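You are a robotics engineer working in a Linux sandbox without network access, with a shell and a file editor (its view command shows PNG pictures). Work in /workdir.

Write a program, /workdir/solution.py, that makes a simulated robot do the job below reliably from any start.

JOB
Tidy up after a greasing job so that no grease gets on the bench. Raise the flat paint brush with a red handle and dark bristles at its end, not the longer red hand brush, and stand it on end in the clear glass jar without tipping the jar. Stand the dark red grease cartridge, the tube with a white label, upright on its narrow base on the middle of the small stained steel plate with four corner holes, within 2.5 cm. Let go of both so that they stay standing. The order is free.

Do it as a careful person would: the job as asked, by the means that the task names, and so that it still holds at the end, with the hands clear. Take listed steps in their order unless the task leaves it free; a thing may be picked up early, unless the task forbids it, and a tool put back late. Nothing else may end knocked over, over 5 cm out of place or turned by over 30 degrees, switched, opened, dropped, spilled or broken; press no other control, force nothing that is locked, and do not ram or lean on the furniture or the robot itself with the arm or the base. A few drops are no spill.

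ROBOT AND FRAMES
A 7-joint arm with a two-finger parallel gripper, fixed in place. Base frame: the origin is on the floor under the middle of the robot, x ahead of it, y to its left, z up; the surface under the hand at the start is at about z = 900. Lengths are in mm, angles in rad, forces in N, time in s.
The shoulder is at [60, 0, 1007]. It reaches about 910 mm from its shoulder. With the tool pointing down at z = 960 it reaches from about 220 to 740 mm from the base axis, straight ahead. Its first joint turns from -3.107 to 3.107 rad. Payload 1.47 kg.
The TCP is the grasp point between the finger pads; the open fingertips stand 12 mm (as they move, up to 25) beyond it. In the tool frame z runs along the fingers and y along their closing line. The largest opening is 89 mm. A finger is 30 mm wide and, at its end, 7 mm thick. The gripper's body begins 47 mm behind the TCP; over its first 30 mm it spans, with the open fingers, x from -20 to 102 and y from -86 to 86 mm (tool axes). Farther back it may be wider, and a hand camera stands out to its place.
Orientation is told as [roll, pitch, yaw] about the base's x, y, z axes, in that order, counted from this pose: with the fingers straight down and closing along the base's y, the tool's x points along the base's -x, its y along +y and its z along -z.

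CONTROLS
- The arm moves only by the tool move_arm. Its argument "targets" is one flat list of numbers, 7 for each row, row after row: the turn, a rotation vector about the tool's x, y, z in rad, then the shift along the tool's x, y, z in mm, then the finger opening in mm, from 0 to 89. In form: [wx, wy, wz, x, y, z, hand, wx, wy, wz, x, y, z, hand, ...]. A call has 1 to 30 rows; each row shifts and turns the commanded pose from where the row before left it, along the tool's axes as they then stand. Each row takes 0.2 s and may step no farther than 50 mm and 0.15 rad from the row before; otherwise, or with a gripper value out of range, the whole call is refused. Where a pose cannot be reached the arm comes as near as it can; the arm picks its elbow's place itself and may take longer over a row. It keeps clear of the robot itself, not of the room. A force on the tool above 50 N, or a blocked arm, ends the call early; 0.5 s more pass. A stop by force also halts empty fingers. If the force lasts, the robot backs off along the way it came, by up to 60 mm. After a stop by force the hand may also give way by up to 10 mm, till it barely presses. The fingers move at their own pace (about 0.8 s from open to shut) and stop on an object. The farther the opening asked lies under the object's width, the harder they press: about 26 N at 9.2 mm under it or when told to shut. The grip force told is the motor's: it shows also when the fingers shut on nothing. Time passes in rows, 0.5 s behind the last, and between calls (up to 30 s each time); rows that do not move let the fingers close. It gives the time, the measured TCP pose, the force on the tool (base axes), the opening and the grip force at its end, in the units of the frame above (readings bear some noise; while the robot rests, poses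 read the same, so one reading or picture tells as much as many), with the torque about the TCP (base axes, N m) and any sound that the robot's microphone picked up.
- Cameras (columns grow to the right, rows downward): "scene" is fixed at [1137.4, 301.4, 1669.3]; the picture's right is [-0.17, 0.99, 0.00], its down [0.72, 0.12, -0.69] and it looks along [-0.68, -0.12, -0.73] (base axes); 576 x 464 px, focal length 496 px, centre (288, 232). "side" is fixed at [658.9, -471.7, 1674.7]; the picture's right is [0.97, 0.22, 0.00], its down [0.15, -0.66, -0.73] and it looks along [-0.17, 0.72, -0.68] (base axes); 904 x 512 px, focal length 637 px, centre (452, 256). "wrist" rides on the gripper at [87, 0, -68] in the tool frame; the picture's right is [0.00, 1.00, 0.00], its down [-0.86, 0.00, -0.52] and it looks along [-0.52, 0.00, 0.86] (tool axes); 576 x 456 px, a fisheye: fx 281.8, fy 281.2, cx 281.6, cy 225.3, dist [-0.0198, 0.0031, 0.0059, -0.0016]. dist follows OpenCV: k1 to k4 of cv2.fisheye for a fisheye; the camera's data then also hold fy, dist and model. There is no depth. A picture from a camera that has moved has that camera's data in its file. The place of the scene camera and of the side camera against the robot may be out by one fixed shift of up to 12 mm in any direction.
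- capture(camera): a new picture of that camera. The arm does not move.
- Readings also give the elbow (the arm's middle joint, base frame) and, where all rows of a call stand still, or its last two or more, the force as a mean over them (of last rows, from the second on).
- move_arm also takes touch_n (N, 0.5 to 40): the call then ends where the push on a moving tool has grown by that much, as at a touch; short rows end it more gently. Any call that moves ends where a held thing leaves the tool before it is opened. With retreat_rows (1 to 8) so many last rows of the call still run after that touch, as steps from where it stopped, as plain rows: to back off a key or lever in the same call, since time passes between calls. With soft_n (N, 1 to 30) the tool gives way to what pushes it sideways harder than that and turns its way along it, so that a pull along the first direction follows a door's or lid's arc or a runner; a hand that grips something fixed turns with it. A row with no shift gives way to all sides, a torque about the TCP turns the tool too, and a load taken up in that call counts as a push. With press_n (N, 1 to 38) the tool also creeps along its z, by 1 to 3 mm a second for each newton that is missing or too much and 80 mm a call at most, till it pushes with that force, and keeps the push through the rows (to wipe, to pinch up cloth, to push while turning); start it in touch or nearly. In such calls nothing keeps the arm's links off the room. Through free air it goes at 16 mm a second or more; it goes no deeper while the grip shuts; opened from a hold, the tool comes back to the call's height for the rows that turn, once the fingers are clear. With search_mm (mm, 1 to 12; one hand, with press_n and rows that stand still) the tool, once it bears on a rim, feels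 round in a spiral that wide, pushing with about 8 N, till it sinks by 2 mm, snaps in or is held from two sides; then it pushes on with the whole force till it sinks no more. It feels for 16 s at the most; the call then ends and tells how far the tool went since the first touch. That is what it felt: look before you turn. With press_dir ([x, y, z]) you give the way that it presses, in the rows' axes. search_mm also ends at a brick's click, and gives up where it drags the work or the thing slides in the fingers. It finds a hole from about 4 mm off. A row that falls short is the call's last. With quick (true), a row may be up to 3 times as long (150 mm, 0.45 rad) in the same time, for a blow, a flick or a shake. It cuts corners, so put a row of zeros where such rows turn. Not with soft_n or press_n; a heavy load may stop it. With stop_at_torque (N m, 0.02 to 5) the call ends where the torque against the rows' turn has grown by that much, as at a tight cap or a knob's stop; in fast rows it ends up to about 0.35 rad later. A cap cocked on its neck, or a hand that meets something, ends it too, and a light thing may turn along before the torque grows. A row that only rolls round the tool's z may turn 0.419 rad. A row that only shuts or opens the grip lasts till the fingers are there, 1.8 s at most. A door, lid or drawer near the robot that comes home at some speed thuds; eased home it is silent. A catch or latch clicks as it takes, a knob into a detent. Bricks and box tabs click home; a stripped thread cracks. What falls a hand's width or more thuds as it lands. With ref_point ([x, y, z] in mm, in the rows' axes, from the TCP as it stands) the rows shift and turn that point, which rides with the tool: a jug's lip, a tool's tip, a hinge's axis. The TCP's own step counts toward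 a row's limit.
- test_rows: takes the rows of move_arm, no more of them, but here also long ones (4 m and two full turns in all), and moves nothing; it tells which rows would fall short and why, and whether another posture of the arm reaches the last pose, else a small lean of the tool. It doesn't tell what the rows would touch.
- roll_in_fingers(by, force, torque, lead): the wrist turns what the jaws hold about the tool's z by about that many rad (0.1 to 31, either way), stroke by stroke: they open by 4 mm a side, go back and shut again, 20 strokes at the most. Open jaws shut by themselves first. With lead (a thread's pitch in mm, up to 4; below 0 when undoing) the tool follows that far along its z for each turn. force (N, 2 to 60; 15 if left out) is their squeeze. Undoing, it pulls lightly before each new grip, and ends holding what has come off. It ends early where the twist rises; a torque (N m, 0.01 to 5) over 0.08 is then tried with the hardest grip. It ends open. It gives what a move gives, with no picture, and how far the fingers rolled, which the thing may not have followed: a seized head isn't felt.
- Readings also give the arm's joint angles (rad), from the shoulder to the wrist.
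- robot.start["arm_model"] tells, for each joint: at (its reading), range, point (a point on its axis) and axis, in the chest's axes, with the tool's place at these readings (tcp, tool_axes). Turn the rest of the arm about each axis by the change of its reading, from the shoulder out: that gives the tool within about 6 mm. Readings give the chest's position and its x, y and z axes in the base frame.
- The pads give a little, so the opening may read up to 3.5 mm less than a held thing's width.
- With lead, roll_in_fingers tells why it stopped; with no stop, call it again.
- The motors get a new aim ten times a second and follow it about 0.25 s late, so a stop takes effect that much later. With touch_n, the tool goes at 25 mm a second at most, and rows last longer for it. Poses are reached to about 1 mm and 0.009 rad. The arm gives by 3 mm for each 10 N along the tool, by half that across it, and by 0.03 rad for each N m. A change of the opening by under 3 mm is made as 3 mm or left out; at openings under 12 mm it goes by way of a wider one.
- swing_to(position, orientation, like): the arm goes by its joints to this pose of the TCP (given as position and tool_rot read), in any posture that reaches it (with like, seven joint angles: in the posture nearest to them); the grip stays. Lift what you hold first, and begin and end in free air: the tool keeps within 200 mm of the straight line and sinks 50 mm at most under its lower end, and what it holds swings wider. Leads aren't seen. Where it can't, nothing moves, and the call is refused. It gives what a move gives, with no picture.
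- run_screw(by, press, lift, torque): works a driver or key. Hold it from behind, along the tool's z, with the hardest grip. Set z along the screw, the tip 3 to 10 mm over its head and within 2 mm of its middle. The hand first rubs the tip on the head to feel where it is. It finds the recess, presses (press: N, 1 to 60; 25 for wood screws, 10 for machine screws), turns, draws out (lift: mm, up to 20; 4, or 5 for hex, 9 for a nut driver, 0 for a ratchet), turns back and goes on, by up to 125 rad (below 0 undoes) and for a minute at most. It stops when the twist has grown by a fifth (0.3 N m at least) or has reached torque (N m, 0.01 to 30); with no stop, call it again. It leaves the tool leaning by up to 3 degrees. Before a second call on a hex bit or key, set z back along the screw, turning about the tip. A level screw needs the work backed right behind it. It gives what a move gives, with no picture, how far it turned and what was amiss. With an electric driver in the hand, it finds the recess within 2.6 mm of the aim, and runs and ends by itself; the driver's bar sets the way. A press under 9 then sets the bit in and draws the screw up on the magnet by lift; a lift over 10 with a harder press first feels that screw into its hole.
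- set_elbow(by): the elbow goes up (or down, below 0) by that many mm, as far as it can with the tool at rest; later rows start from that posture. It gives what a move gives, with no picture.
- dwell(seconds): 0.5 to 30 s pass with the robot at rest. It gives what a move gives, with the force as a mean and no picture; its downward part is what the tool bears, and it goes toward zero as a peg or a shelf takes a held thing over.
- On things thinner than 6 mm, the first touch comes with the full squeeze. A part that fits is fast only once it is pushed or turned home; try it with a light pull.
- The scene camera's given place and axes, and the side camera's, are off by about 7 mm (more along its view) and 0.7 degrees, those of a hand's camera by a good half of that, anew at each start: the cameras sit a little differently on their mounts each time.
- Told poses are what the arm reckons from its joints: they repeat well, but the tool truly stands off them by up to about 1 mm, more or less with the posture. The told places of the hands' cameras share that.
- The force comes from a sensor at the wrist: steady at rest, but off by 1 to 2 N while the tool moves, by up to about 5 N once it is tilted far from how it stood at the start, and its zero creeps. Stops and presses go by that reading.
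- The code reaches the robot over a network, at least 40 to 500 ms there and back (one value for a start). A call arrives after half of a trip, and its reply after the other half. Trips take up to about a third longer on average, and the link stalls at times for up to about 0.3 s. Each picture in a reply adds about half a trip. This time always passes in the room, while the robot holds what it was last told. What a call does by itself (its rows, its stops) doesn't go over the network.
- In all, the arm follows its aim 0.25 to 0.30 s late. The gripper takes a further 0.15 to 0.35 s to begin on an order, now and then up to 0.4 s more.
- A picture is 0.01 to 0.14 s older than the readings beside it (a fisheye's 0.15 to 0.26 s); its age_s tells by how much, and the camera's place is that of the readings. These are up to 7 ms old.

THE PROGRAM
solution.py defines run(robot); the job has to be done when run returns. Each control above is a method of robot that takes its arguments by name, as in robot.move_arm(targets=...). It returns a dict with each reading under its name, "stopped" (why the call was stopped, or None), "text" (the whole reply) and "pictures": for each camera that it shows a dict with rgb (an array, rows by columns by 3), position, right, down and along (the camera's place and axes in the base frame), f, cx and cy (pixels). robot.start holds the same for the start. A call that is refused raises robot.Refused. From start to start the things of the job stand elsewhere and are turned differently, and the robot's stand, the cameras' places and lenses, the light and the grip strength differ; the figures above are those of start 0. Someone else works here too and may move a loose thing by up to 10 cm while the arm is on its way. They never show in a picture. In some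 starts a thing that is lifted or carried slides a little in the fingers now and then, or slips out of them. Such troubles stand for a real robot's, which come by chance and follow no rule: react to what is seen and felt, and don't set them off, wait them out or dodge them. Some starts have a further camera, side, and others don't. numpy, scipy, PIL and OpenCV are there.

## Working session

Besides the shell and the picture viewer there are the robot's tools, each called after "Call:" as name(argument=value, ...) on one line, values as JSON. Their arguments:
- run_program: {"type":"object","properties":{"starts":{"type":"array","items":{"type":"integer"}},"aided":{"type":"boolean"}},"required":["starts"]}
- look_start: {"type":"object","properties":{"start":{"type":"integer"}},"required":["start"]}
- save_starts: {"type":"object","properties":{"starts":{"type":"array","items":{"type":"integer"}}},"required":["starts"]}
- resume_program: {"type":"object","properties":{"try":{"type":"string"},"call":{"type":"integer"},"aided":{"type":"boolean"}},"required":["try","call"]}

Start 0 reads:
t: 0.0
position: [376.6, 269.1, 1204.6]
tool_rot: [-0.002, 0.002, 0.002]
ft_force: [0.0, 0.0, 0.0]
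wrist_torque: [0.0, 0.0, 0.0]
finger_gap: 88.8
gripper_force: 0.2
joint angles: [0.731, -0.105, -0.024, 1.464, -0.002, 1.785, -2.436]
elbow: [77.0, 13.1, 1304.0]
chest position: [-0.0, -0.1, 1007.0]
chest axes: [[1.0, 0.0004, 0.0], [-0.0004, 1.0, 0.0], [0.0, 0.0, 1.0]]
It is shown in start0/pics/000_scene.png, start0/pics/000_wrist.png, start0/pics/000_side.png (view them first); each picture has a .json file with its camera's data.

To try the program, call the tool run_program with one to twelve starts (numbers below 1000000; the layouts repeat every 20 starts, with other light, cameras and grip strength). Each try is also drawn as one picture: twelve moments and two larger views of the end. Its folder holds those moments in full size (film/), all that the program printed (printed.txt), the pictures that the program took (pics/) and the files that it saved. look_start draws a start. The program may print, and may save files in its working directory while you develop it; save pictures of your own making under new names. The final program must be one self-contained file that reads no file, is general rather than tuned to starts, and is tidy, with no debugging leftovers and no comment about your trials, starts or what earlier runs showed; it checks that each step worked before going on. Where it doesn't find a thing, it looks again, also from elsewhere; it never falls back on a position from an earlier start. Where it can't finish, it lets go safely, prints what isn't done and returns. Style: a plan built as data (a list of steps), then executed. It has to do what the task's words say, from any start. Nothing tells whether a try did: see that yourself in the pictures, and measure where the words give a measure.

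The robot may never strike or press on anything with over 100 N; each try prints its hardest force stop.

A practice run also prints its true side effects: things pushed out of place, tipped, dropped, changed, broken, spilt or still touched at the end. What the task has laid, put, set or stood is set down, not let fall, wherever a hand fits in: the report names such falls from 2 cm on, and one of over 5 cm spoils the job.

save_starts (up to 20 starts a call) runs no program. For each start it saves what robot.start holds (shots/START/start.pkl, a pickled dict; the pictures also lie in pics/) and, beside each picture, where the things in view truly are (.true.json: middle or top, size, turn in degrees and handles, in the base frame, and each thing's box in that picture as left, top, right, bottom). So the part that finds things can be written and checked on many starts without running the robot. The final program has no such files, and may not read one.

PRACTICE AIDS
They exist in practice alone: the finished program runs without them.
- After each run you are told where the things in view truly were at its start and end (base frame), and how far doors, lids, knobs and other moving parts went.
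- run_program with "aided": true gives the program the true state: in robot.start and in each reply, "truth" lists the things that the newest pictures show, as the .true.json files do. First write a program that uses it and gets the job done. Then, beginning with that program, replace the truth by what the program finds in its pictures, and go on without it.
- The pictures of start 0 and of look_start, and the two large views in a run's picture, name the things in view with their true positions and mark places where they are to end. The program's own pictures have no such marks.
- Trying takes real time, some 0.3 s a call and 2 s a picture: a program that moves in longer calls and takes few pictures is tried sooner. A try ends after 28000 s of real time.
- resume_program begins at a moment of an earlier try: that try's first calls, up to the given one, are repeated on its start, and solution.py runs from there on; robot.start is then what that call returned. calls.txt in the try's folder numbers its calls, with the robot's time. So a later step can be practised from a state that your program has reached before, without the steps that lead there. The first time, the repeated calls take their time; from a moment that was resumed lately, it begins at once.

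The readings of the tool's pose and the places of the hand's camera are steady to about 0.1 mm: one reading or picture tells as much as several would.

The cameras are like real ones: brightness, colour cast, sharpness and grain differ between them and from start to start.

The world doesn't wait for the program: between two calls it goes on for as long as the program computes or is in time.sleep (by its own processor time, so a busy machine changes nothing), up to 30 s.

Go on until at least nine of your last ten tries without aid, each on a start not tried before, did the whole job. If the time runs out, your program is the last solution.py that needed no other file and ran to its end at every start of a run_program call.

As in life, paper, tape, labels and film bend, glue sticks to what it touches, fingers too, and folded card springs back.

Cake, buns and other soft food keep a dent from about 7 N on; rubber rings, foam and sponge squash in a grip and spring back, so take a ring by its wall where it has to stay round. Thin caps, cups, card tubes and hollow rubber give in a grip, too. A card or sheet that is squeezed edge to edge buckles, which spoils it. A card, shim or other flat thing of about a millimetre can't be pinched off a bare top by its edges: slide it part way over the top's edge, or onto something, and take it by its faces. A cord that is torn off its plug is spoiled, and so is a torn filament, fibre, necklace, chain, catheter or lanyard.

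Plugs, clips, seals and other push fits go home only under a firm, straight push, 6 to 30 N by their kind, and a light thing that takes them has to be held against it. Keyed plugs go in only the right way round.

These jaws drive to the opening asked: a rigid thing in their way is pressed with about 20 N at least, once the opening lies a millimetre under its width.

```bash
cd /workdir; ls -laR . | head -50; cat start0/pics/*.json; nproc; python3 -c "import cv2, scipy, numpy, sys; print(cv2.__version__, scipy.__version__, numpy.__version__, sys.version)"; pip list 2>/dev/null
```

```text
.:
total 16
drwxr-xr-x  4 agent agent 4096 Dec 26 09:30 .
drwxr-xr-x 22 root  root  4096 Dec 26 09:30 ..
drwxr-xr-x  2 agent agent 4096 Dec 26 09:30 pics
drwxr-xr-x  3 agent agent 4096 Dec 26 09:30 start0

./pics:
total 8
drwxr-xr-x 2 agent agent 4096 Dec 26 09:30 .
drwxr-xr-x 4 agent agent 4096 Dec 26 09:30 ..

./start0:
total 12
drwxr-xr-x 3 agent agent 4096 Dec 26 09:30 .
drwxr-xr-x 4 agent agent 4096 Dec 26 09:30 ..
drwxr-xr-x 2 agent agent 4096 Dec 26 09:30 pics

./start0/pics:
total 1436
drwxr-xr-x 2 agent agent   4096 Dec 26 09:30 .
drwxr-xr-x 3 agent agent   4096 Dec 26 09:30 ..
-rw-r--r-- 1 agent agent    196 Jan  1  1970 000_scene.json
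-rw-r--r-- 1 agent agent 332529 Jan  1  1970 000_scene.png
-rw-r--r-- 1 agent agent    195 Jan  1  1970 000_side.json
-rw-r--r-- 1 agent agent 734027 Jan  1  1970 000_side.png
-rw-r--r-- 1 agent agent    272 Jan  1  1970 000_wrist.json
-rw-r--r-- 1 agent agent 376731 Jan  1  1970 000_wrist.png
{"position": [1137.4, 301.4, 1669.3], "right": [-0.1714, 0.9852, 0.0], "down": [0.716, 0.1245, -0.6869], "along": [-0.6767, -0.1177, -0.7268], "f": 496.1, "cx": 288.0, "cy": 232.0, "age_s": 0.097}{"position": [658.9, -471.7, 1674.7], "right": [0.9744, 0.2246, 0.0], "down": [0.1524, -0.6611, -0.7347], "along": [-0.165, 0.7159, -0.6784], "f": 637.2, "cx": 452.0, "cy": 256.0, "age_s": 0.055}{"position": [290.1, 268.7, 1272.0], "right": [-0.0005, 1.0, -0.0006], "down": [0.8568, 0.0008, 0.5158], "along": [0.5158, -0.0003, -0.8567], "f": 281.8, "cx": 281.6, "cy": 225.3, "fy": 281.2, "dist": [-0.0198, 0.0031, 0.0059, -0.0016], "model": "fisheye", "age_s": 0.238}2
4.12.0 1.16.1 2.3.5 3.13.15 (main, Aug  5 2026, 12:25:43) [GCC 15.3.0]
```

View /workdir/start0/pics/000_scene.png

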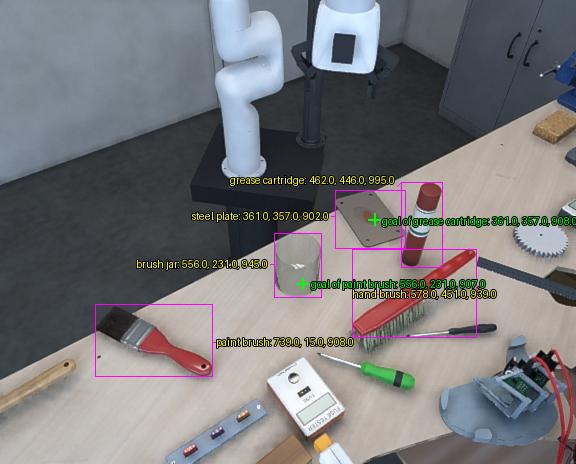

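View /workdir/start0/pics/000_wrist.png

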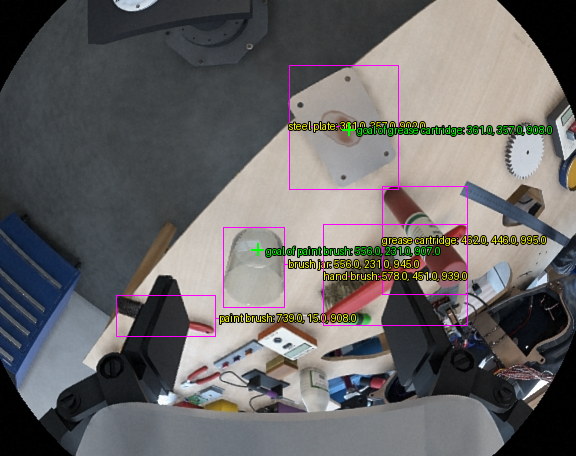

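View /workdir/start0/pics/000_side.png

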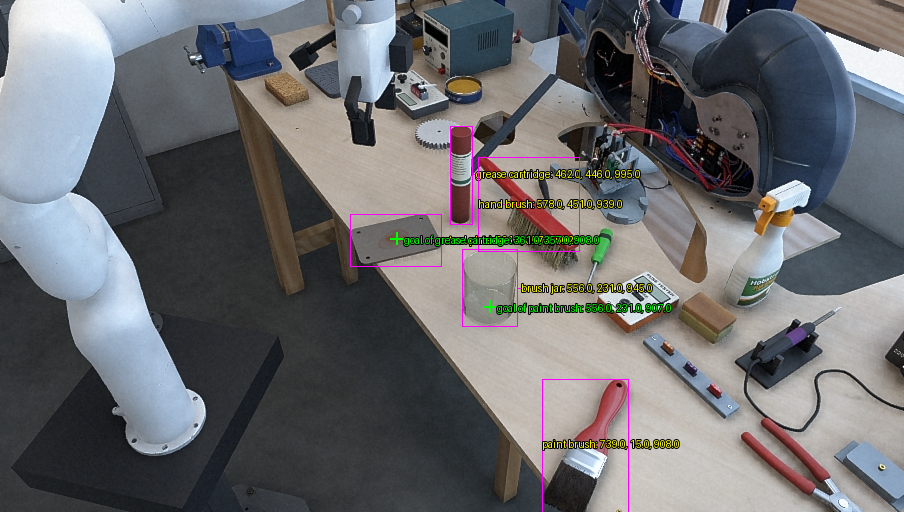

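Call:
save_starts(starts=[0,1,2,3,4,5,6,7,8,9,10,11,12,13,14,15,16,17,18,19])

```text
shots/0: start.pkl, pics/000_scene.true.json, pics/000_wrist.true.json, pics/000_side.true.json
shots/1: start.pkl, pics/000_scene.true.json, pics/000_wrist.true.json, pics/000_side.true.json
shots/2: start.pkl, pics/000_scene.true.json, pics/000_wrist.true.json, pics/000_side.true.json
shots/3: start.pkl, pics/000_scene.true.json, pics/000_wrist.true.json, pics/000_side.true.json
shots/4: start.pkl, pics/000_scene.true.json, pics/000_wrist.true.json, pics/000_side.true.json
shots/5: start.pkl, pics/000_scene.true.json, pics/000_wrist.true.json, pics/000_side.true.json
shots/6: start.pkl, pics/000_scene.true.json, pics/000_wrist.true.json, pics/000_side.true.json
shots/7: start.pkl, pics/000_scene.true.json, pics/000_wrist.true.json, pics/000_side.true.json
shots/8: start.pkl, pics/000_scene.true.json, pics/000_wrist.true.json, pics/000_side.true.json
shots/9: start.pkl, pics/000_scene.true.json, pics/000_wrist.true.json, pics/000_side.true.json
shots/10: start.pkl, pics/000_scene.true.json, pics/000_wrist.true.json, pics/000_side.true.json
shots/11: start.pkl, pics/000_scene.true.json, pics/000_wrist.true.json, pics/000_side.true.json
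shots/12: start.pkl, pics/000_scene.true.json, pics/000_wrist.true.json, pics/000_side.true.json
shots/13: start.pkl, pics/000_scene.true.json, pics/000_wrist.true.json, pics/000_side.true.json
shots/14: start.pkl, pics/000_scene.true.json, pics/000_wrist.true.json, pics/000_side.true.json
shots/15: start.pkl, pics/000_scene.true.json, pics/000_wrist.true.json, pics/000_side.true.json
shots/16: start.pkl, pics/000_scene.true.json, pics/000_wrist.true.json, pics/000_side.true.json
shots/17: start.pkl, pics/000_scene.true.json, pics/000_wrist.true.json, pics/000_side.true.json
shots/18: start.pkl, pics/000_scene.true.json, pics/000_wrist.true.json, pics/000_side.true.json
shots/19: start.pkl, pics/000_scene.true.json, pics/000_wrist.true.json, pics/000_side.true.json
```

```bash
cd /workdir; ls shots/0 shots/0/pics; cat shots/0/pics/000_scene.true.json; echo; python3 -c "
import pickle
d=pickle.load(open('shots/0/start.pkl','rb'))
for k,v in d.items():
    if k=='pictures':
        for c,p in v.items(): print(c,{a:(b if a!='rgb' else b.shape) for a,b in p.items()})
    else: print(k,repr(v))
"
```

```text
shots/0:
pics
start.pkl

shots/0/pics:
000_scene.json
000_scene.png
000_scene.true.json
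000_side.json
000_side.png
000_side.true.json
000_wrist.json
000_wrist.png
000_wrist.true.json
{"time_s": 0.0, "things": [{"name": "paint brush", "centre": [739.0, 15.0, 908.0], "size": [220.0, 51.0, 17.0], "yaw": -107.0, "tilt": 0, "foot_top_z": [900.0, 917.0], "handles": [[758.0, 77.0, 908.0]], "box": [95, 304, 212, 376]}, {"name": "brush jar", "centre": [556.0, 231.0, 945.0], "size": [84.0, 84.0, 90.0], "yaw": -72.0, "tilt": 0, "foot_top_z": [900.0, 990.0], "box": [274, 233, 321, 297]}, {"name": "grease cartridge", "centre": [462.0, 446.0, 995.0], "size": [37.0, 37.0, 190.0], "yaw": -124.0, "tilt": 0, "foot_top_z": [900.0, 1090.0], "box": [401, 182, 442, 267]}, {"name": "steel plate", "centre": [361.0, 357.0, 902.0], "size": [147.0, 97.0, 5.0], "yaw": -148.0, "tilt": 0, "foot_top_z": [900.0, 905.0], "box": [335, 190, 405, 248]}, {"name": "hand brush", "centre": [578.0, 451.0, 939.0], "size": [284.0, 36.0, 78.0], "yaw": -45.0, "tilt": 0, "foot_top_z": [900.0, 978.0], "handles": [[518.0, 511.0, 963.0]], "box": [352, 249, 476, 337]}]}
stopped None
text 't: 0.0\nposition: [376.6, 269.1, 1204.6]\ntool_rot: [-0.002, 0.002, 0.002]\nft_force: [0.0, 0.0, 0.0]\nwrist_torque: [0.0, 0.0, 0.0]\nfinger_gap: 88.8\ngripper_force: 0.2\njoint angles: [0.731, -0.105, -0.024, 1.464, -0.002, 1.785, -2.436]\nelbow: [77.0, 13.1, 1304.0]\nchest position: [-0.0, -0.1, 1007.0]\nchest axes: [[1.0, 0.0004, 0.0], [-0.0004, 1.0, 0.0], [0.0, 0.0, 1.0]]'
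t 0.0
position [376.6, 269.1, 1204.6]
tool_rot [-0.002, 0.002, 0.002]
ft_force [0.0, 0.0, 0.0]
wrist_torque [0.0, 0.0, 0.0]
finger_gap 88.8
gripper_force 0.2
joint angles [0.731, -0.105, -0.024, 1.464, -0.002, 1.785, -2.436]
elbow [77.0, 13.1, 1304.0]
chest position [-0.0, -0.1, 1007.0]
chest axes [[1.0, 0.0004, 0.0], [-0.0004, 1.0, 0.0], [0.0, 0.0, 1.0]]
scene {'position': array([1137.4,  301.4, 1669.3]), 'right': array([-0.1714,  0.9852,  0.    ]), 'down': array([ 0.716 ,  0.1245, -0.6869]), 'along': array([-0.6767, -0.1177, -0.7268]), 'f': 496.1, 'cx': 288.0, 'cy': 232.0, 'age_s': 0.097, 'rgb': (464, 576, 3)}
wrist {'position': array([ 290.1,  268.7, 1272. ]), 'right': array([-5.e-04,  1.e+00, -6.e-04]), 'down': array([8.568e-01, 8.000e-04, 5.158e-01]), 'along': array([ 5.158e-01, -3.000e-04, -8.567e-01]), 'f': 281.8, 'cx': 281.6, 'cy': 225.3, 'fy': 281.2, 'dist': array([-0.0198,  0.0031,  0.0059, -0.0016]), 'model': 'fisheye', 'age_s': 0.238, 'rgb': (456, 576, 3)}
side {'position': array([ 658.9, -471.7, 1674.7]), 'right': array([0.9744, 0.2246, 0.    ]), 'down': array([ 0.1524, -0.6611, -0.7347]), 'along': array([-0.165 ,  0.7159, -0.6784]), 'f': 637.2, 'cx': 452.0, 'cy': 256.0, 'age_s': 0.055, 'rgb': (512, 904, 3)}
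arm_model {'at': [0.73042, -0.10542, -0.02409, 1.46433, -0.00244, 1.7846, -2.43718], 'range': [[-3.05433, 3.05433], [-2.02458, 2.05949], [-3.05433, 3.05433], [-0.05236, 3.15905], [-3.05433, 3.05433], [-1.65806, 3.10669], [-3.05433, 3.05433]], 'point': [[60.0, 0.0, 0.0], [60.0, 0.0, 0.0], [37.1, -20.6, 291.4], [76.8, 13.3, 296.9], [319.3, 219.9, 444.7], [319.3, 219.9, 444.7], [377.0, 269.0, 347.5]], 'axis': [[0.0, 0.0, 1.0], [-0.6672, 0.7449, 0.0], [-0.0783, -0.0702, 0.9945], [-0.6492, 0.7606, 0.0025], [0.7439, 0.6343, 0.2102], [-0.6488, 0.7609, 0.0001], [-0.0016, -0.0012, -1.0]], 'slides': [False, False, False, False, False, False, False], 'tcp': [376.7, 268.9, 197.7], 'tool_axes': [[-1.0, -0.0016, 0.0016], [-0.0016, 1.0, -0.0012], [-0.0016, -0.0012, -1.0]]}
```

```bash
cd /workdir; python3 -c "
import pickle,json,glob
for s in range(20):
    d=pickle.load(open(f'shots/{s}/start.pkl','rb'))
    print(s,d['position'],d['tool_rot'],list(d['pictures']), d['pictures']['scene']['position'],d['pictures']['scene']['f'])
    seen={}
    for f in glob.glob(f'shots/{s}/pics/*.true.json'):
        t=json.load(open(f))
        for o in (t if isinstance(t,list) else t['things']):
            seen.setdefault(o['name'],[o,[]])[1].append(f.split('_')[-1][:-10])
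    for n,(o,c) in sorted(seen.items()):
        print('   ',{k:v for k,v in o.items() if k!='box'},c)
"
```

```text
0 [376.6, 269.1, 1204.6] [-0.002, 0.002, 0.002] ['scene', 'wrist', 'side'] [1137.4  301.4 1669.3] 496.1
    {'name': 'brush jar', 'centre': [556.0, 231.0, 945.0], 'size': [84.0, 84.0, 90.0], 'yaw': -72.0, 'tilt': 0, 'foot_top_z': [900.0, 990.0]} ['wrist', 'side', 'scene']
    {'name': 'grease cartridge', 'centre': [462.0, 446.0, 995.0], 'size': [37.0, 37.0, 190.0], 'yaw': -124.0, 'tilt': 0, 'foot_top_z': [900.0, 1090.0]} ['wrist', 'side', 'scene']
    {'name': 'hand brush', 'centre': [578.0, 451.0, 939.0], 'size': [284.0, 36.0, 78.0], 'yaw': -45.0, 'tilt': 0, 'foot_top_z': [900.0, 978.0], 'handles': [[518.0, 511.0, 963.0]]} ['wrist', 'side', 'scene']
    {'name': 'paint brush', 'centre': [739.0, 15.0, 908.0], 'size': [220.0, 51.0, 17.0], 'yaw': -107.0, 'tilt': 0, 'foot_top_z': [900.0, 917.0], 'handles': [[758.0, 77.0, 908.0]]} ['wrist', 'side', 'scene']
    {'name': 'steel plate', 'centre': [361.0, 357.0, 902.0], 'size': [147.0, 97.0, 5.0], 'yaw': -148.0, 'tilt': 0, 'foot_top_z': [900.0, 905.0]} ['wrist', 'side', 'scene']
1 [301.4, 249.7, 1260.7] [0.0, -0.002, 0.0] ['scene', 'wrist', 'side'] [ 766.2 -327.9 1702.3] 535.6
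    {'name': 'brush jar', 'centre': [543.0, 211.0, 945.0], 'size': [84.0, 84.0, 90.0], 'yaw': -10.0, 'tilt': 0, 'foot_top_z': [900.0, 990.0]} ['wrist', 'side', 'scene']
    {'name': 'grease cartridge', 'centre': [254.0, 465.0, 995.0], 'size': [37.0, 37.0, 190.0], 'yaw': 160.0, 'tilt': 0, 'foot_top_z': [900.0, 1090.0]} ['wrist', 'side', 'scene']
    {'name': 'paint brush', 'centre': [683.0, 115.0, 908.0], 'size': [220.0, 51.0, 17.0], 'yaw': -176.0, 'tilt': 0, 'foot_top_z': [900.0, 917.0], 'handles': [[747.0, 120.0, 908.0]]} ['wrist', 'side', 'scene']
    {'name': 'steel plate', 'centre': [346.0, 388.0, 902.0], 'size': [147.0, 97.0, 5.0], 'yaw': 37.0, 'tilt': 0, 'foot_top_z': [900.0, 905.0]} ['wrist', 'side', 'scene']
2 [201.7, 249.0, 1292.3] [0.0, 0.0, 0.0] ['scene', 'wrist', 'side'] [1051.5  194.5 1701.1] 451.8
    {'name': 'brush jar', 'centre': [450.0, 180.0, 945.0], 'size': [84.0, 84.0, 90.0], 'yaw': 74.0, 'tilt': 0, 'foot_top_z': [900.0, 990.0]} ['wrist', 'side', 'scene']
    {'name': 'grease cartridge', 'centre': [244.0, 402.0, 995.0], 'size': [37.0, 37.0, 190.0], 'yaw': 62.0, 'tilt': 0, 'foot_top_z': [900.0, 1090.0]} ['wrist', 'side', 'scene']
    {'name': 'paint brush', 'centre': [655.0, 111.0, 908.0], 'size': [220.0, 51.0, 17.0], 'yaw': 157.0, 'tilt': 0, 'foot_top_z': [900.0, 917.0], 'handles': [[714.0, 85.0, 908.0]]} ['wrist', 'side', 'scene']
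    {'name': 'steel plate', 'centre': [254.0, 522.0, 902.0], 'size': [147.0, 97.0, 5.0], 'yaw': 131.0, 'tilt': 0, 'foot_top_z': [900.0, 905.0]} ['wrist', 'side', 'scene']
3 [247.9, 391.1, 1225.3] [-0.003, 0.0, 0.002] ['scene', 'wrist', 'side'] [ 989.8   57.  1803.6] 424.1
    {'name': 'brush jar', 'centre': [571.0, 288.0, 945.0], 'size': [84.0, 84.0, 90.0], 'yaw': 75.0, 'tilt': 0, 'foot_top_z': [900.0, 990.0]} ['wrist', 'side', 'scene']
    {'name': 'grease cartridge', 'centre': [243.0, 540.0, 995.0], 'size': [37.0, 37.0, 190.0], 'yaw': -161.0, 'tilt': 0, 'foot_top_z': [900.0, 1090.0]} ['wrist', 'side', 'scene']
    {'name': 'hand brush', 'centre': [579.0, 451.0, 939.0], 'size': [284.0, 36.0, 78.0], 'yaw': -45.0, 'tilt': 0, 'foot_top_z': [900.0, 978.0], 'handles': [[519.0, 511.0, 963.0]]} ['wrist', 'side', 'scene']
    {'name': 'paint brush', 'centre': [698.0, 47.0, 908.0], 'size': [220.0, 51.0, 17.0], 'yaw': -41.0, 'tilt': 0, 'foot_top_z': [900.0, 917.0], 'handles': [[649.0, 90.0, 908.0]]} ['wrist', 'side', 'scene']
    {'name': 'steel plate', 'centre': [368.0, 354.0, 902.0], 'size': [147.0, 97.0, 5.0], 'yaw': 152.0, 'tilt': 0, 'foot_top_z': [900.0, 905.0]} ['wrist', 'side', 'scene']
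4 [67.9, 385.9, 1221.7] [0.0, 0.0, 0.0] ['scene', 'wrist', 'side'] [1084.3  460.2 1626.6] 550.9
    {'name': 'brush jar', 'centre': [480.0, 220.0, 945.0], 'size': [84.0, 84.0, 90.0], 'yaw': 53.0, 'tilt': 0, 'foot_top_z': [900.0, 990.0]} ['wrist', 'side', 'scene']
    {'name': 'grease cartridge', 'centre': [104.0, 557.0, 995.0], 'size': [37.0, 37.0, 190.0], 'yaw': -24.0, 'tilt': 0, 'foot_top_z': [900.0, 1090.0]} ['wrist', 'side', 'scene']
    {'name': 'paint brush', 'centre': [640.0, 38.0, 908.0], 'size': [220.0, 51.0, 17.0], 'yaw': -76.0, 'tilt': 0, 'foot_top_z': [900.0, 917.0], 'handles': [[624.0, 100.0, 908.0]]} ['wrist', 'side', 'scene']
    {'name': 'steel plate', 'centre': [255.0, 401.0, 902.0], 'size': [147.0, 97.0, 5.0], 'yaw': -121.0, 'tilt': 0, 'foot_top_z': [900.0, 905.0]} ['wrist', 'side', 'scene']
5 [360.0, 154.3, 1243.0] [0.0, 0.0, 0.0] ['scene', 'wrist', 'side'] [-253.4  626.8 1574.3] 637.4
    {'name': 'brush jar', 'centre': [534.0, 292.0, 945.0], 'size': [84.0, 84.0, 90.0], 'yaw': -7.0, 'tilt': 0, 'foot_top_z': [900.0, 990.0]} ['wrist', 'side', 'scene']
    {'name': 'grease cartridge', 'centre': [295.0, 596.0, 995.0], 'size': [37.0, 37.0, 190.0], 'yaw': 38.0, 'tilt': 0, 'foot_top_z': [900.0, 1090.0]} ['wrist', 'side', 'scene']
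    {'name': 'paint brush', 'centre': [704.0, 46.0, 908.0], 'size': [220.0, 51.0, 17.0], 'yaw': 80.0, 'tilt': 0, 'foot_top_z': [900.0, 917.0], 'handles': [[692.0, -17.0, 908.0]]} ['wrist', 'side', 'scene']
    {'name': 'steel plate', 'centre': [356.0, 348.0, 902.0], 'size': [147.0, 97.0, 5.0], 'yaw': 152.0, 'tilt': 0, 'foot_top_z': [900.0, 905.0]} ['wrist', 'side', 'scene']
6 [380.3, -94.5, 1228.3] [0.0, 0.0, 0.002] ['scene', 'wrist', 'side'] [1187.3 -656.3 1788.9] 637.4
    {'name': 'brush jar', 'centre': [606.0, 93.0, 945.0], 'size': [84.0, 84.0, 90.0], 'yaw': 88.0, 'tilt': 0, 'foot_top_z': [900.0, 990.0]} ['wrist', 'side', 'scene']
    {'name': 'grease cartridge', 'centre': [238.0, 446.0, 995.0], 'size': [37.0, 37.0, 190.0], 'yaw': -172.0, 'tilt': 0, 'foot_top_z': [900.0, 1090.0]} ['wrist', 'side', 'scene']
    {'name': 'paint brush', 'centre': [713.0, -53.0, 908.0], 'size': [220.0, 51.0, 17.0], 'yaw': -90.0, 'tilt': 0, 'foot_top_z': [900.0, 917.0], 'handles': [[713.0, 12.0, 908.0]]} ['wrist', 'side', 'scene']
    {'name': 'steel plate', 'centre': [322.0, 266.0, 902.0], 'size': [147.0, 97.0, 5.0], 'yaw': -167.0, 'tilt': 0, 'foot_top_z': [900.0, 905.0]} ['wrist', 'side', 'scene']
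7 [310.4, -80.3, 1293.3] [0.0, 0.0, -0.002] ['scene', 'wrist', 'side'] [ 887.2 -134.2 1832.2] 434.7
    {'name': 'brush jar', 'centre': [501.0, 181.0, 945.0], 'size': [84.0, 84.0, 90.0], 'yaw': 122.0, 'tilt': 0, 'foot_top_z': [900.0, 990.0]} ['wrist', 'side', 'scene']
    {'name': 'grease cartridge', 'centre': [351.0, 456.0, 995.0], 'size': [37.0, 37.0, 190.0], 'yaw': 62.0, 'tilt': 0, 'foot_top_z': [900.0, 1090.0]} ['wrist', 'side', 'scene']
    {'name': 'paint brush', 'centre': [741.0, -17.0, 908.0], 'size': [220.0, 51.0, 17.0], 'yaw': 45.0, 'tilt': 0, 'foot_top_z': [900.0, 917.0], 'handles': [[696.0, -62.0, 908.0]]} ['wrist', 'side', 'scene']
    {'name': 'steel plate', 'centre': [380.0, 306.0, 902.0], 'size': [147.0, 97.0, 5.0], 'yaw': 162.0, 'tilt': 0, 'foot_top_z': [900.0, 905.0]} ['wrist', 'side', 'scene']
8 [295.6, 198.4, 1180.9] [0.0, 0.0, 0.002] ['scene', 'wrist', 'side'] [ 854.6  171.6 1862.1] 420.6
    {'name': 'brush jar', 'centre': [471.0, 304.0, 945.0], 'size': [84.0, 84.0, 90.0], 'yaw': -90.0, 'tilt': 0, 'foot_top_z': [900.0, 990.0]} ['wrist', 'side', 'scene']
    {'name': 'grease cartridge', 'centre': [180.0, 763.0, 995.0], 'size': [37.0, 37.0, 190.0], 'yaw': 81.0, 'tilt': 0, 'foot_top_z': [900.0, 1090.0]} ['wrist', 'side', 'scene']
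    {'name': 'hand brush', 'centre': [543.0, 486.0, 939.0], 'size': [284.0, 36.0, 78.0], 'yaw': -45.0, 'tilt': 0, 'foot_top_z': [900.0, 978.0], 'handles': [[483.0, 546.0, 963.0]]} ['wrist', 'side', 'scene']
    {'name': 'paint brush', 'centre': [622.0, 167.0, 908.0], 'size': [220.0, 51.0, 17.0], 'yaw': -28.0, 'tilt': 0, 'foot_top_z': [900.0, 917.0], 'handles': [[565.0, 197.0, 908.0]]} ['wrist', 'side', 'scene']
    {'name': 'steel plate', 'centre': [283.0, 487.0, 902.0], 'size': [147.0, 97.0, 5.0], 'yaw': 36.0, 'tilt': 0, 'foot_top_z': [900.0, 905.0]} ['wrist', 'side', 'scene']
9 [162.5, 326.8, 1211.6] [-0.002, -0.002, 0.002] ['scene', 'wrist', 'side'] [1200.4  276.5 1620.4] 481.8
    {'name': 'brush jar', 'centre': [559.0, 260.0, 945.0], 'size': [84.0, 84.0, 90.0], 'yaw': 41.0, 'tilt': 0, 'foot_top_z': [900.0, 990.0]} ['wrist', 'side', 'scene']
    {'name': 'grease cartridge', 'centre': [130.0, 560.0, 995.0], 'size': [37.0, 37.0, 190.0], 'yaw': 80.0, 'tilt': 0, 'foot_top_z': [900.0, 1090.0]} ['wrist', 'side', 'scene']
    {'name': 'paint brush', 'centre': [732.0, 74.0, 908.0], 'size': [220.0, 51.0, 17.0], 'yaw': -37.0, 'tilt': 0, 'foot_top_z': [900.0, 917.0], 'handles': [[680.0, 113.0, 908.0]]} ['wrist', 'side', 'scene']
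    {'name': 'steel plate', 'centre': [293.0, 438.0, 902.0], 'size': [147.0, 97.0, 5.0], 'yaw': -41.0, 'tilt': 0, 'foot_top_z': [900.0, 905.0]} ['wrist', 'side', 'scene']
10 [230.4, 221.9, 1286.1] [0.0, 0.0, 0.002] ['scene', 'wrist', 'side'] [1084.3   73.1 1666.3] 444.4
    {'name': 'brush jar', 'centre': [529.0, 307.0, 945.0], 'size': [84.0, 84.0, 90.0], 'yaw': 42.0, 'tilt': 0, 'foot_top_z': [900.0, 990.0]} ['wrist', 'side', 'scene']
    {'name': 'grease cartridge', 'centre': [191.0, 569.0, 995.0], 'size': [37.0, 37.0, 190.0], 'yaw': -11.0, 'tilt': 0, 'foot_top_z': [900.0, 1090.0]} ['wrist', 'side', 'scene']
    {'name': 'paint brush', 'centre': [666.0, 47.0, 908.0], 'size': [220.0, 51.0, 17.0], 'yaw': -113.0, 'tilt': 0, 'foot_top_z': [900.0, 917.0], 'handles': [[691.0, 106.0, 908.0]]} ['wrist', 'side', 'scene']
    {'name': 'steel plate', 'centre': [343.0, 394.0, 902.0], 'size': [147.0, 97.0, 5.0], 'yaw': 118.0, 'tilt': 0, 'foot_top_z': [900.0, 905.0]} ['wrist', 'side', 'scene']
11 [292.5, 129.9, 1280.8] [0.0, 0.0, 0.0] ['scene', 'wrist', 'side'] [ 897.8  748.4 1715.7] 482.6
    {'name': 'brush jar', 'centre': [498.0, 229.0, 945.0], 'size': [84.0, 84.0, 90.0], 'yaw': -134.0, 'tilt': 0, 'foot_top_z': [900.0, 990.0]} ['wrist', 'side', 'scene']
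    {'name': 'grease cartridge', 'centre': [212.0, 693.0, 995.0], 'size': [37.0, 37.0, 190.0], 'yaw': -72.0, 'tilt': 0, 'foot_top_z': [900.0, 1090.0]} ['wrist', 'side', 'scene']
    {'name': 'paint brush', 'centre': [660.0, 155.0, 908.0], 'size': [220.0, 51.0, 17.0], 'yaw': -15.0, 'tilt': 0, 'foot_top_z': [900.0, 917.0], 'handles': [[597.0, 172.0, 908.0]]} ['wrist', 'side', 'scene']
    {'name': 'steel plate', 'centre': [267.0, 523.0, 902.0], 'size': [147.0, 97.0, 5.0], 'yaw': -5.0, 'tilt': 0, 'foot_top_z': [900.0, 905.0]} ['wrist', 'side', 'scene']
12 [346.7, 195.1, 1259.9] [-0.002, 0.0, 0.002] ['scene', 'wrist', 'side'] [1131.1 -135.8 1506.8] 507.7
    {'name': 'brush jar', 'centre': [660.0, 200.0, 945.0], 'size': [84.0, 84.0, 90.0], 'yaw': -114.0, 'tilt': 0, 'foot_top_z': [900.0, 990.0]} ['wrist', 'side', 'scene']
    {'name': 'grease cartridge', 'centre': [346.0, 439.0, 995.0], 'size': [37.0, 37.0, 190.0], 'yaw': 59.0, 'tilt': 0, 'foot_top_z': [900.0, 1090.0]} ['wrist', 'side', 'scene']
    {'name': 'paint brush', 'centre': [652.0, 29.0, 908.0], 'size': [220.0, 51.0, 17.0], 'yaw': -39.0, 'tilt': 0, 'foot_top_z': [900.0, 917.0], 'handles': [[602.0, 69.0, 908.0]]} ['wrist', 'side', 'scene']
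    {'name': 'steel plate', 'centre': [447.0, 306.0, 902.0], 'size': [147.0, 97.0, 5.0], 'yaw': -129.0, 'tilt': 0, 'foot_top_z': [900.0, 905.0]} ['wrist', 'side', 'scene']
13 [383.1, 79.3, 1236.6] [0.004, 0.0, 0.002] ['scene', 'wrist', 'side'] [ 851.5   13.  1763.3] 444.3
    {'name': 'brush jar', 'centre': [498.0, 323.0, 945.0], 'size': [84.0, 84.0, 90.0], 'yaw': 140.0, 'tilt': 0, 'foot_top_z': [900.0, 990.0]} ['wrist', 'side', 'scene']
    {'name': 'grease cartridge', 'centre': [223.0, 434.0, 995.0], 'size': [37.0, 37.0, 190.0], 'yaw': -71.0, 'tilt': 0, 'foot_top_z': [900.0, 1090.0]} ['wrist', 'side', 'scene']
    {'name': 'paint brush', 'centre': [574.0, 101.0, 908.0], 'size': [220.0, 51.0, 17.0], 'yaw': 111.0, 'tilt': 0, 'foot_top_z': [900.0, 917.0], 'handles': [[597.0, 41.0, 908.0]]} ['wrist', 'side', 'scene']
    {'name': 'steel plate', 'centre': [338.0, 328.0, 902.0], 'size': [147.0, 97.0, 5.0], 'yaw': -43.0, 'tilt': 0, 'foot_top_z': [900.0, 905.0]} ['wrist', 'side', 'scene']
14 [223.6, 229.8, 1273.3] [0.0, 0.0, 0.002] ['scene', 'wrist', 'side'] [-388.   638.  1592.8] 550.9
    {'name': 'brush jar', 'centre': [481.0, 209.0, 945.0], 'size': [84.0, 84.0, 90.0], 'yaw': 108.0, 'tilt': 0, 'foot_top_z': [900.0, 990.0]} ['wrist', 'side', 'scene']
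    {'name': 'grease cartridge', 'centre': [85.0, 572.0, 995.0], 'size': [37.0, 37.0, 190.0], 'yaw': -97.0, 'tilt': 0, 'foot_top_z': [900.0, 1090.0]} ['wrist', 'side', 'scene']
    {'name': 'paint brush', 'centre': [682.0, 70.0, 908.0], 'size': [220.0, 51.0, 17.0], 'yaw': -101.0, 'tilt': 0, 'foot_top_z': [900.0, 917.0], 'handles': [[695.0, 133.0, 908.0]]} ['wrist', 'side', 'scene']
    {'name': 'steel plate', 'centre': [382.0, 378.0, 902.0], 'size': [147.0, 97.0, 5.0], 'yaw': 106.0, 'tilt': 0, 'foot_top_z': [900.0, 905.0]} ['wrist', 'side', 'scene']
15 [246.4, 303.8, 1249.1] [0.0, 0.0, 0.002] ['scene', 'wrist', 'side'] [ 659.5 -547.  1673. ] 564.6
    {'name': 'brush jar', 'centre': [468.0, 116.0, 945.0], 'size': [84.0, 84.0, 90.0], 'yaw': -52.0, 'tilt': 0, 'foot_top_z': [900.0, 990.0]} ['wrist', 'side', 'scene']
    {'name': 'grease cartridge', 'centre': [104.0, 465.0, 995.0], 'size': [37.0, 37.0, 190.0], 'yaw': -6.0, 'tilt': 0, 'foot_top_z': [900.0, 1090.0]} ['wrist', 'side', 'scene']
    {'name': 'hand brush', 'centre': [543.0, 345.0, 939.0], 'size': [284.0, 36.0, 78.0], 'yaw': -45.0, 'tilt': 0, 'foot_top_z': [900.0, 978.0], 'handles': [[483.0, 405.0, 963.0]]} ['wrist', 'side', 'scene']
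    {'name': 'paint brush', 'centre': [697.0, 41.0, 908.0], 'size': [220.0, 51.0, 17.0], 'yaw': -33.0, 'tilt': 0, 'foot_top_z': [900.0, 917.0], 'handles': [[643.0, 77.0, 908.0]]} ['wrist', 'side', 'scene']
    {'name': 'steel plate', 'centre': [313.0, 299.0, 902.0], 'size': [147.0, 97.0, 5.0], 'yaw': -125.0, 'tilt': 0, 'foot_top_z': [900.0, 905.0]} ['wrist', 'side', 'scene']
16 [304.1, 100.5, 1227.6] [0.0, 0.0, 0.002] ['scene', 'wrist', 'side'] [ 945.4 -391.9 1566.1] 535.1
    {'name': 'brush jar', 'centre': [614.0, 214.0, 945.0], 'size': [84.0, 84.0, 90.0], 'yaw': 139.0, 'tilt': 0, 'foot_top_z': [900.0, 990.0]} ['wrist', 'side', 'scene']
    {'name': 'grease cartridge', 'centre': [431.0, 429.0, 995.0], 'size': [37.0, 37.0, 190.0], 'yaw': 9.0, 'tilt': 0, 'foot_top_z': [900.0, 1090.0]} ['wrist', 'side', 'scene']
    {'name': 'paint brush', 'centre': [687.0, 49.0, 908.0], 'size': [220.0, 51.0, 17.0], 'yaw': 97.0, 'tilt': 0, 'foot_top_z': [900.0, 917.0], 'handles': [[694.0, -15.0, 908.0]]} ['wrist', 'side', 'scene']
    {'name': 'steel plate', 'centre': [355.0, 293.0, 902.0], 'size': [147.0, 97.0, 5.0], 'yaw': 107.0, 'tilt': 0, 'foot_top_z': [900.0, 905.0]} ['wrist', 'side', 'scene']
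17 [190.3, 331.9, 1232.3] [0.002, 0.004, 0.005] ['scene', 'wrist', 'side'] [ 651.3 -350.6 1720.6] 541.8
    {'name': 'brush jar', 'centre': [480.0, 217.0, 945.0], 'size': [84.0, 84.0, 90.0], 'yaw': 27.0, 'tilt': 0, 'foot_top_z': [900.0, 990.0]} ['wrist', 'side', 'scene']
    {'name': 'grease cartridge', 'centre': [242.0, 388.0, 995.0], 'size': [37.0, 37.0, 190.0], 'yaw': 154.0, 'tilt': 0, 'foot_top_z': [900.0, 1090.0]} ['wrist', 'side', 'scene']
    {'name': 'paint brush', 'centre': [606.0, 86.0, 908.0], 'size': [220.0, 51.0, 17.0], 'yaw': 113.0, 'tilt': 0, 'foot_top_z': [900.0, 917.0], 'handles': [[631.0, 27.0, 908.0]]} ['wrist', 'side', 'scene']
    {'name': 'steel plate', 'centre': [385.0, 313.0, 902.0], 'size': [147.0, 97.0, 5.0], 'yaw': -116.0, 'tilt': 0, 'foot_top_z': [900.0, 905.0]} ['wrist', 'side', 'scene']
18 [401.1, 230.4, 1229.9] [0.002, -0.002, 0.002] ['scene', 'wrist', 'side'] [1124.   276.8 1655.4] 475.3
    {'name': 'brush jar', 'centre': [468.0, 279.0, 945.0], 'size': [84.0, 84.0, 90.0], 'yaw': 69.0, 'tilt': 0, 'foot_top_z': [900.0, 990.0]} ['wrist', 'side', 'scene']
    {'name': 'fuse tester', 'centre': [686.0, 248.0, 916.0], 'size': [75.0, 110.0, 32.0], 'yaw': -45.0, 'tilt': 0, 'foot_top_z': [900.0, 932.0]} ['wrist', 'side', 'scene']
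    {'name': 'grease cartridge', 'centre': [165.0, 465.0, 995.0], 'size': [37.0, 37.0, 190.0], 'yaw': -5.0, 'tilt': 0, 'foot_top_z': [900.0, 1090.0]} ['wrist', 'side', 'scene']
    {'name': 'hand brush', 'centre': [472.0, 416.0, 939.0], 'size': [284.0, 36.0, 78.0], 'yaw': -45.0, 'tilt': 0, 'foot_top_z': [900.0, 978.0], 'handles': [[412.0, 476.0, 963.0]]} ['wrist', 'side', 'scene']
    {'name': 'paint brush', 'centre': [716.0, 83.0, 908.0], 'size': [220.0, 51.0, 17.0], 'yaw': -44.0, 'tilt': 0, 'foot_top_z': [900.0, 917.0], 'handles': [[670.0, 128.0, 908.0]]} ['wrist', 'side', 'scene']
    {'name': 'screwdriver', 'centre': [616.0, 336.0, 910.0], 'size': [165.0, 23.0, 23.0], 'yaw': -100.0, 'tilt': 1, 'foot_top_z': [897.0, 924.0]} ['wrist', 'wrist', 'side', 'side', 'scene', 'scene']
    {'name': 'steel plate', 'centre': [283.0, 359.0, 902.0], 'size': [147.0, 97.0, 5.0], 'yaw': 73.0, 'tilt': 0, 'foot_top_z': [900.0, 905.0]} ['wrist', 'side', 'scene']
    {'name': 'test key', 'centre': [664.0, 226.0, 930.0], 'handles': [[664.0, 226.0, 931.0]], 'moves': 'slides', 'axis': [0.0, 0.0, -1.0], 'now': -0.0, 'shut_open': [0.0, 2.0]} ['wrist', 'side', 'scene']
19 [241.9, 210.8, 1275.2] [-0.002, 0.002, 0.002] ['scene', 'wrist', 'side'] [-215.   694.5 1562.3] 588.0
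    {'name': 'brush jar', 'centre': [428.0, 200.0, 945.0], 'size': [84.0, 84.0, 90.0], 'yaw': 160.0, 'tilt': 0, 'foot_top_z': [900.0, 990.0]} ['wrist', 'side', 'scene']
    {'name': 'grease cartridge', 'centre': [233.0, 543.0, 995.0], 'size': [37.0, 37.0, 190.0], 'yaw': 176.0, 'tilt': 0, 'foot_top_z': [900.0, 1090.0]} ['wrist', 'side', 'scene']
    {'name': 'hand brush', 'centre': [472.0, 416.0, 939.0], 'size': [284.0, 36.0, 78.0], 'yaw': -45.0, 'tilt': 0, 'foot_top_z': [900.0, 978.0], 'handles': [[412.0, 476.0, 963.0]]} ['wrist', 'side', 'scene']
    {'name': 'paint brush', 'centre': [539.0, 73.0, 908.0], 'size': [220.0, 51.0, 17.0], 'yaw': -106.0, 'tilt': 0, 'foot_top_z': [900.0, 917.0], 'handles': [[558.0, 135.0, 908.0]]} ['wrist', 'side', 'scene']
    {'name': 'steel plate', 'centre': [363.0, 334.0, 902.0], 'size': [147.0, 97.0, 5.0], 'yaw': -144.0, 'tilt': 0, 'foot_top_z': [900.0, 905.0]} ['wrist', 'side', 'scene']
```

```bash
cd /workdir; mkdir -p view; cat > mont.py <<'E'
import cv2, numpy as np, sys
def mont(files, cols, out, w=None, labels=None):
    ims=[cv2.imread(f) if isinstance(f,str) else f for f in files]
    if w: ims=[cv2.resize(i,(w,int(i.shape[0]*w/i.shape[1])),interpolation=cv2.INTER_AREA if w<i.shape[1] else cv2.INTER_CUBIC) for i in ims]
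    H=max(i.shape[0] for i in ims); W=max(i.shape[1] for i in ims)
    rows=(len(ims)+cols-1)//cols
    M=np.zeros((rows*H,cols*W,3),np.uint8)
    for k,i in enumerate(ims):
        i=i.copy()
        if labels: cv2.putText(i,str(labels[k]),(5,20),0,0.6,(0,255,255),2)
        M[k//cols*H:k//cols*H+i.shape[0],k%cols*W:k%cols*W+i.shape[1]]=i
    cv2.imwrite(out,M)
E
python3 -c "
from mont import *
mont([f'shots/{s}/pics/000_scene.png' for s in range(1,10)],3,'view/a.png',labels=range(1,10))
mont([f'shots/{s}/pics/000_scene.png' for s in range(10,19)],3,'view/b.png',labels=range(10,19))
mont([f'shots/{s}/pics/000_wrist.png' for s in range(1,10)],3,'view/c.png',labels=range(1,10))
"
```

```text
(no output)
```

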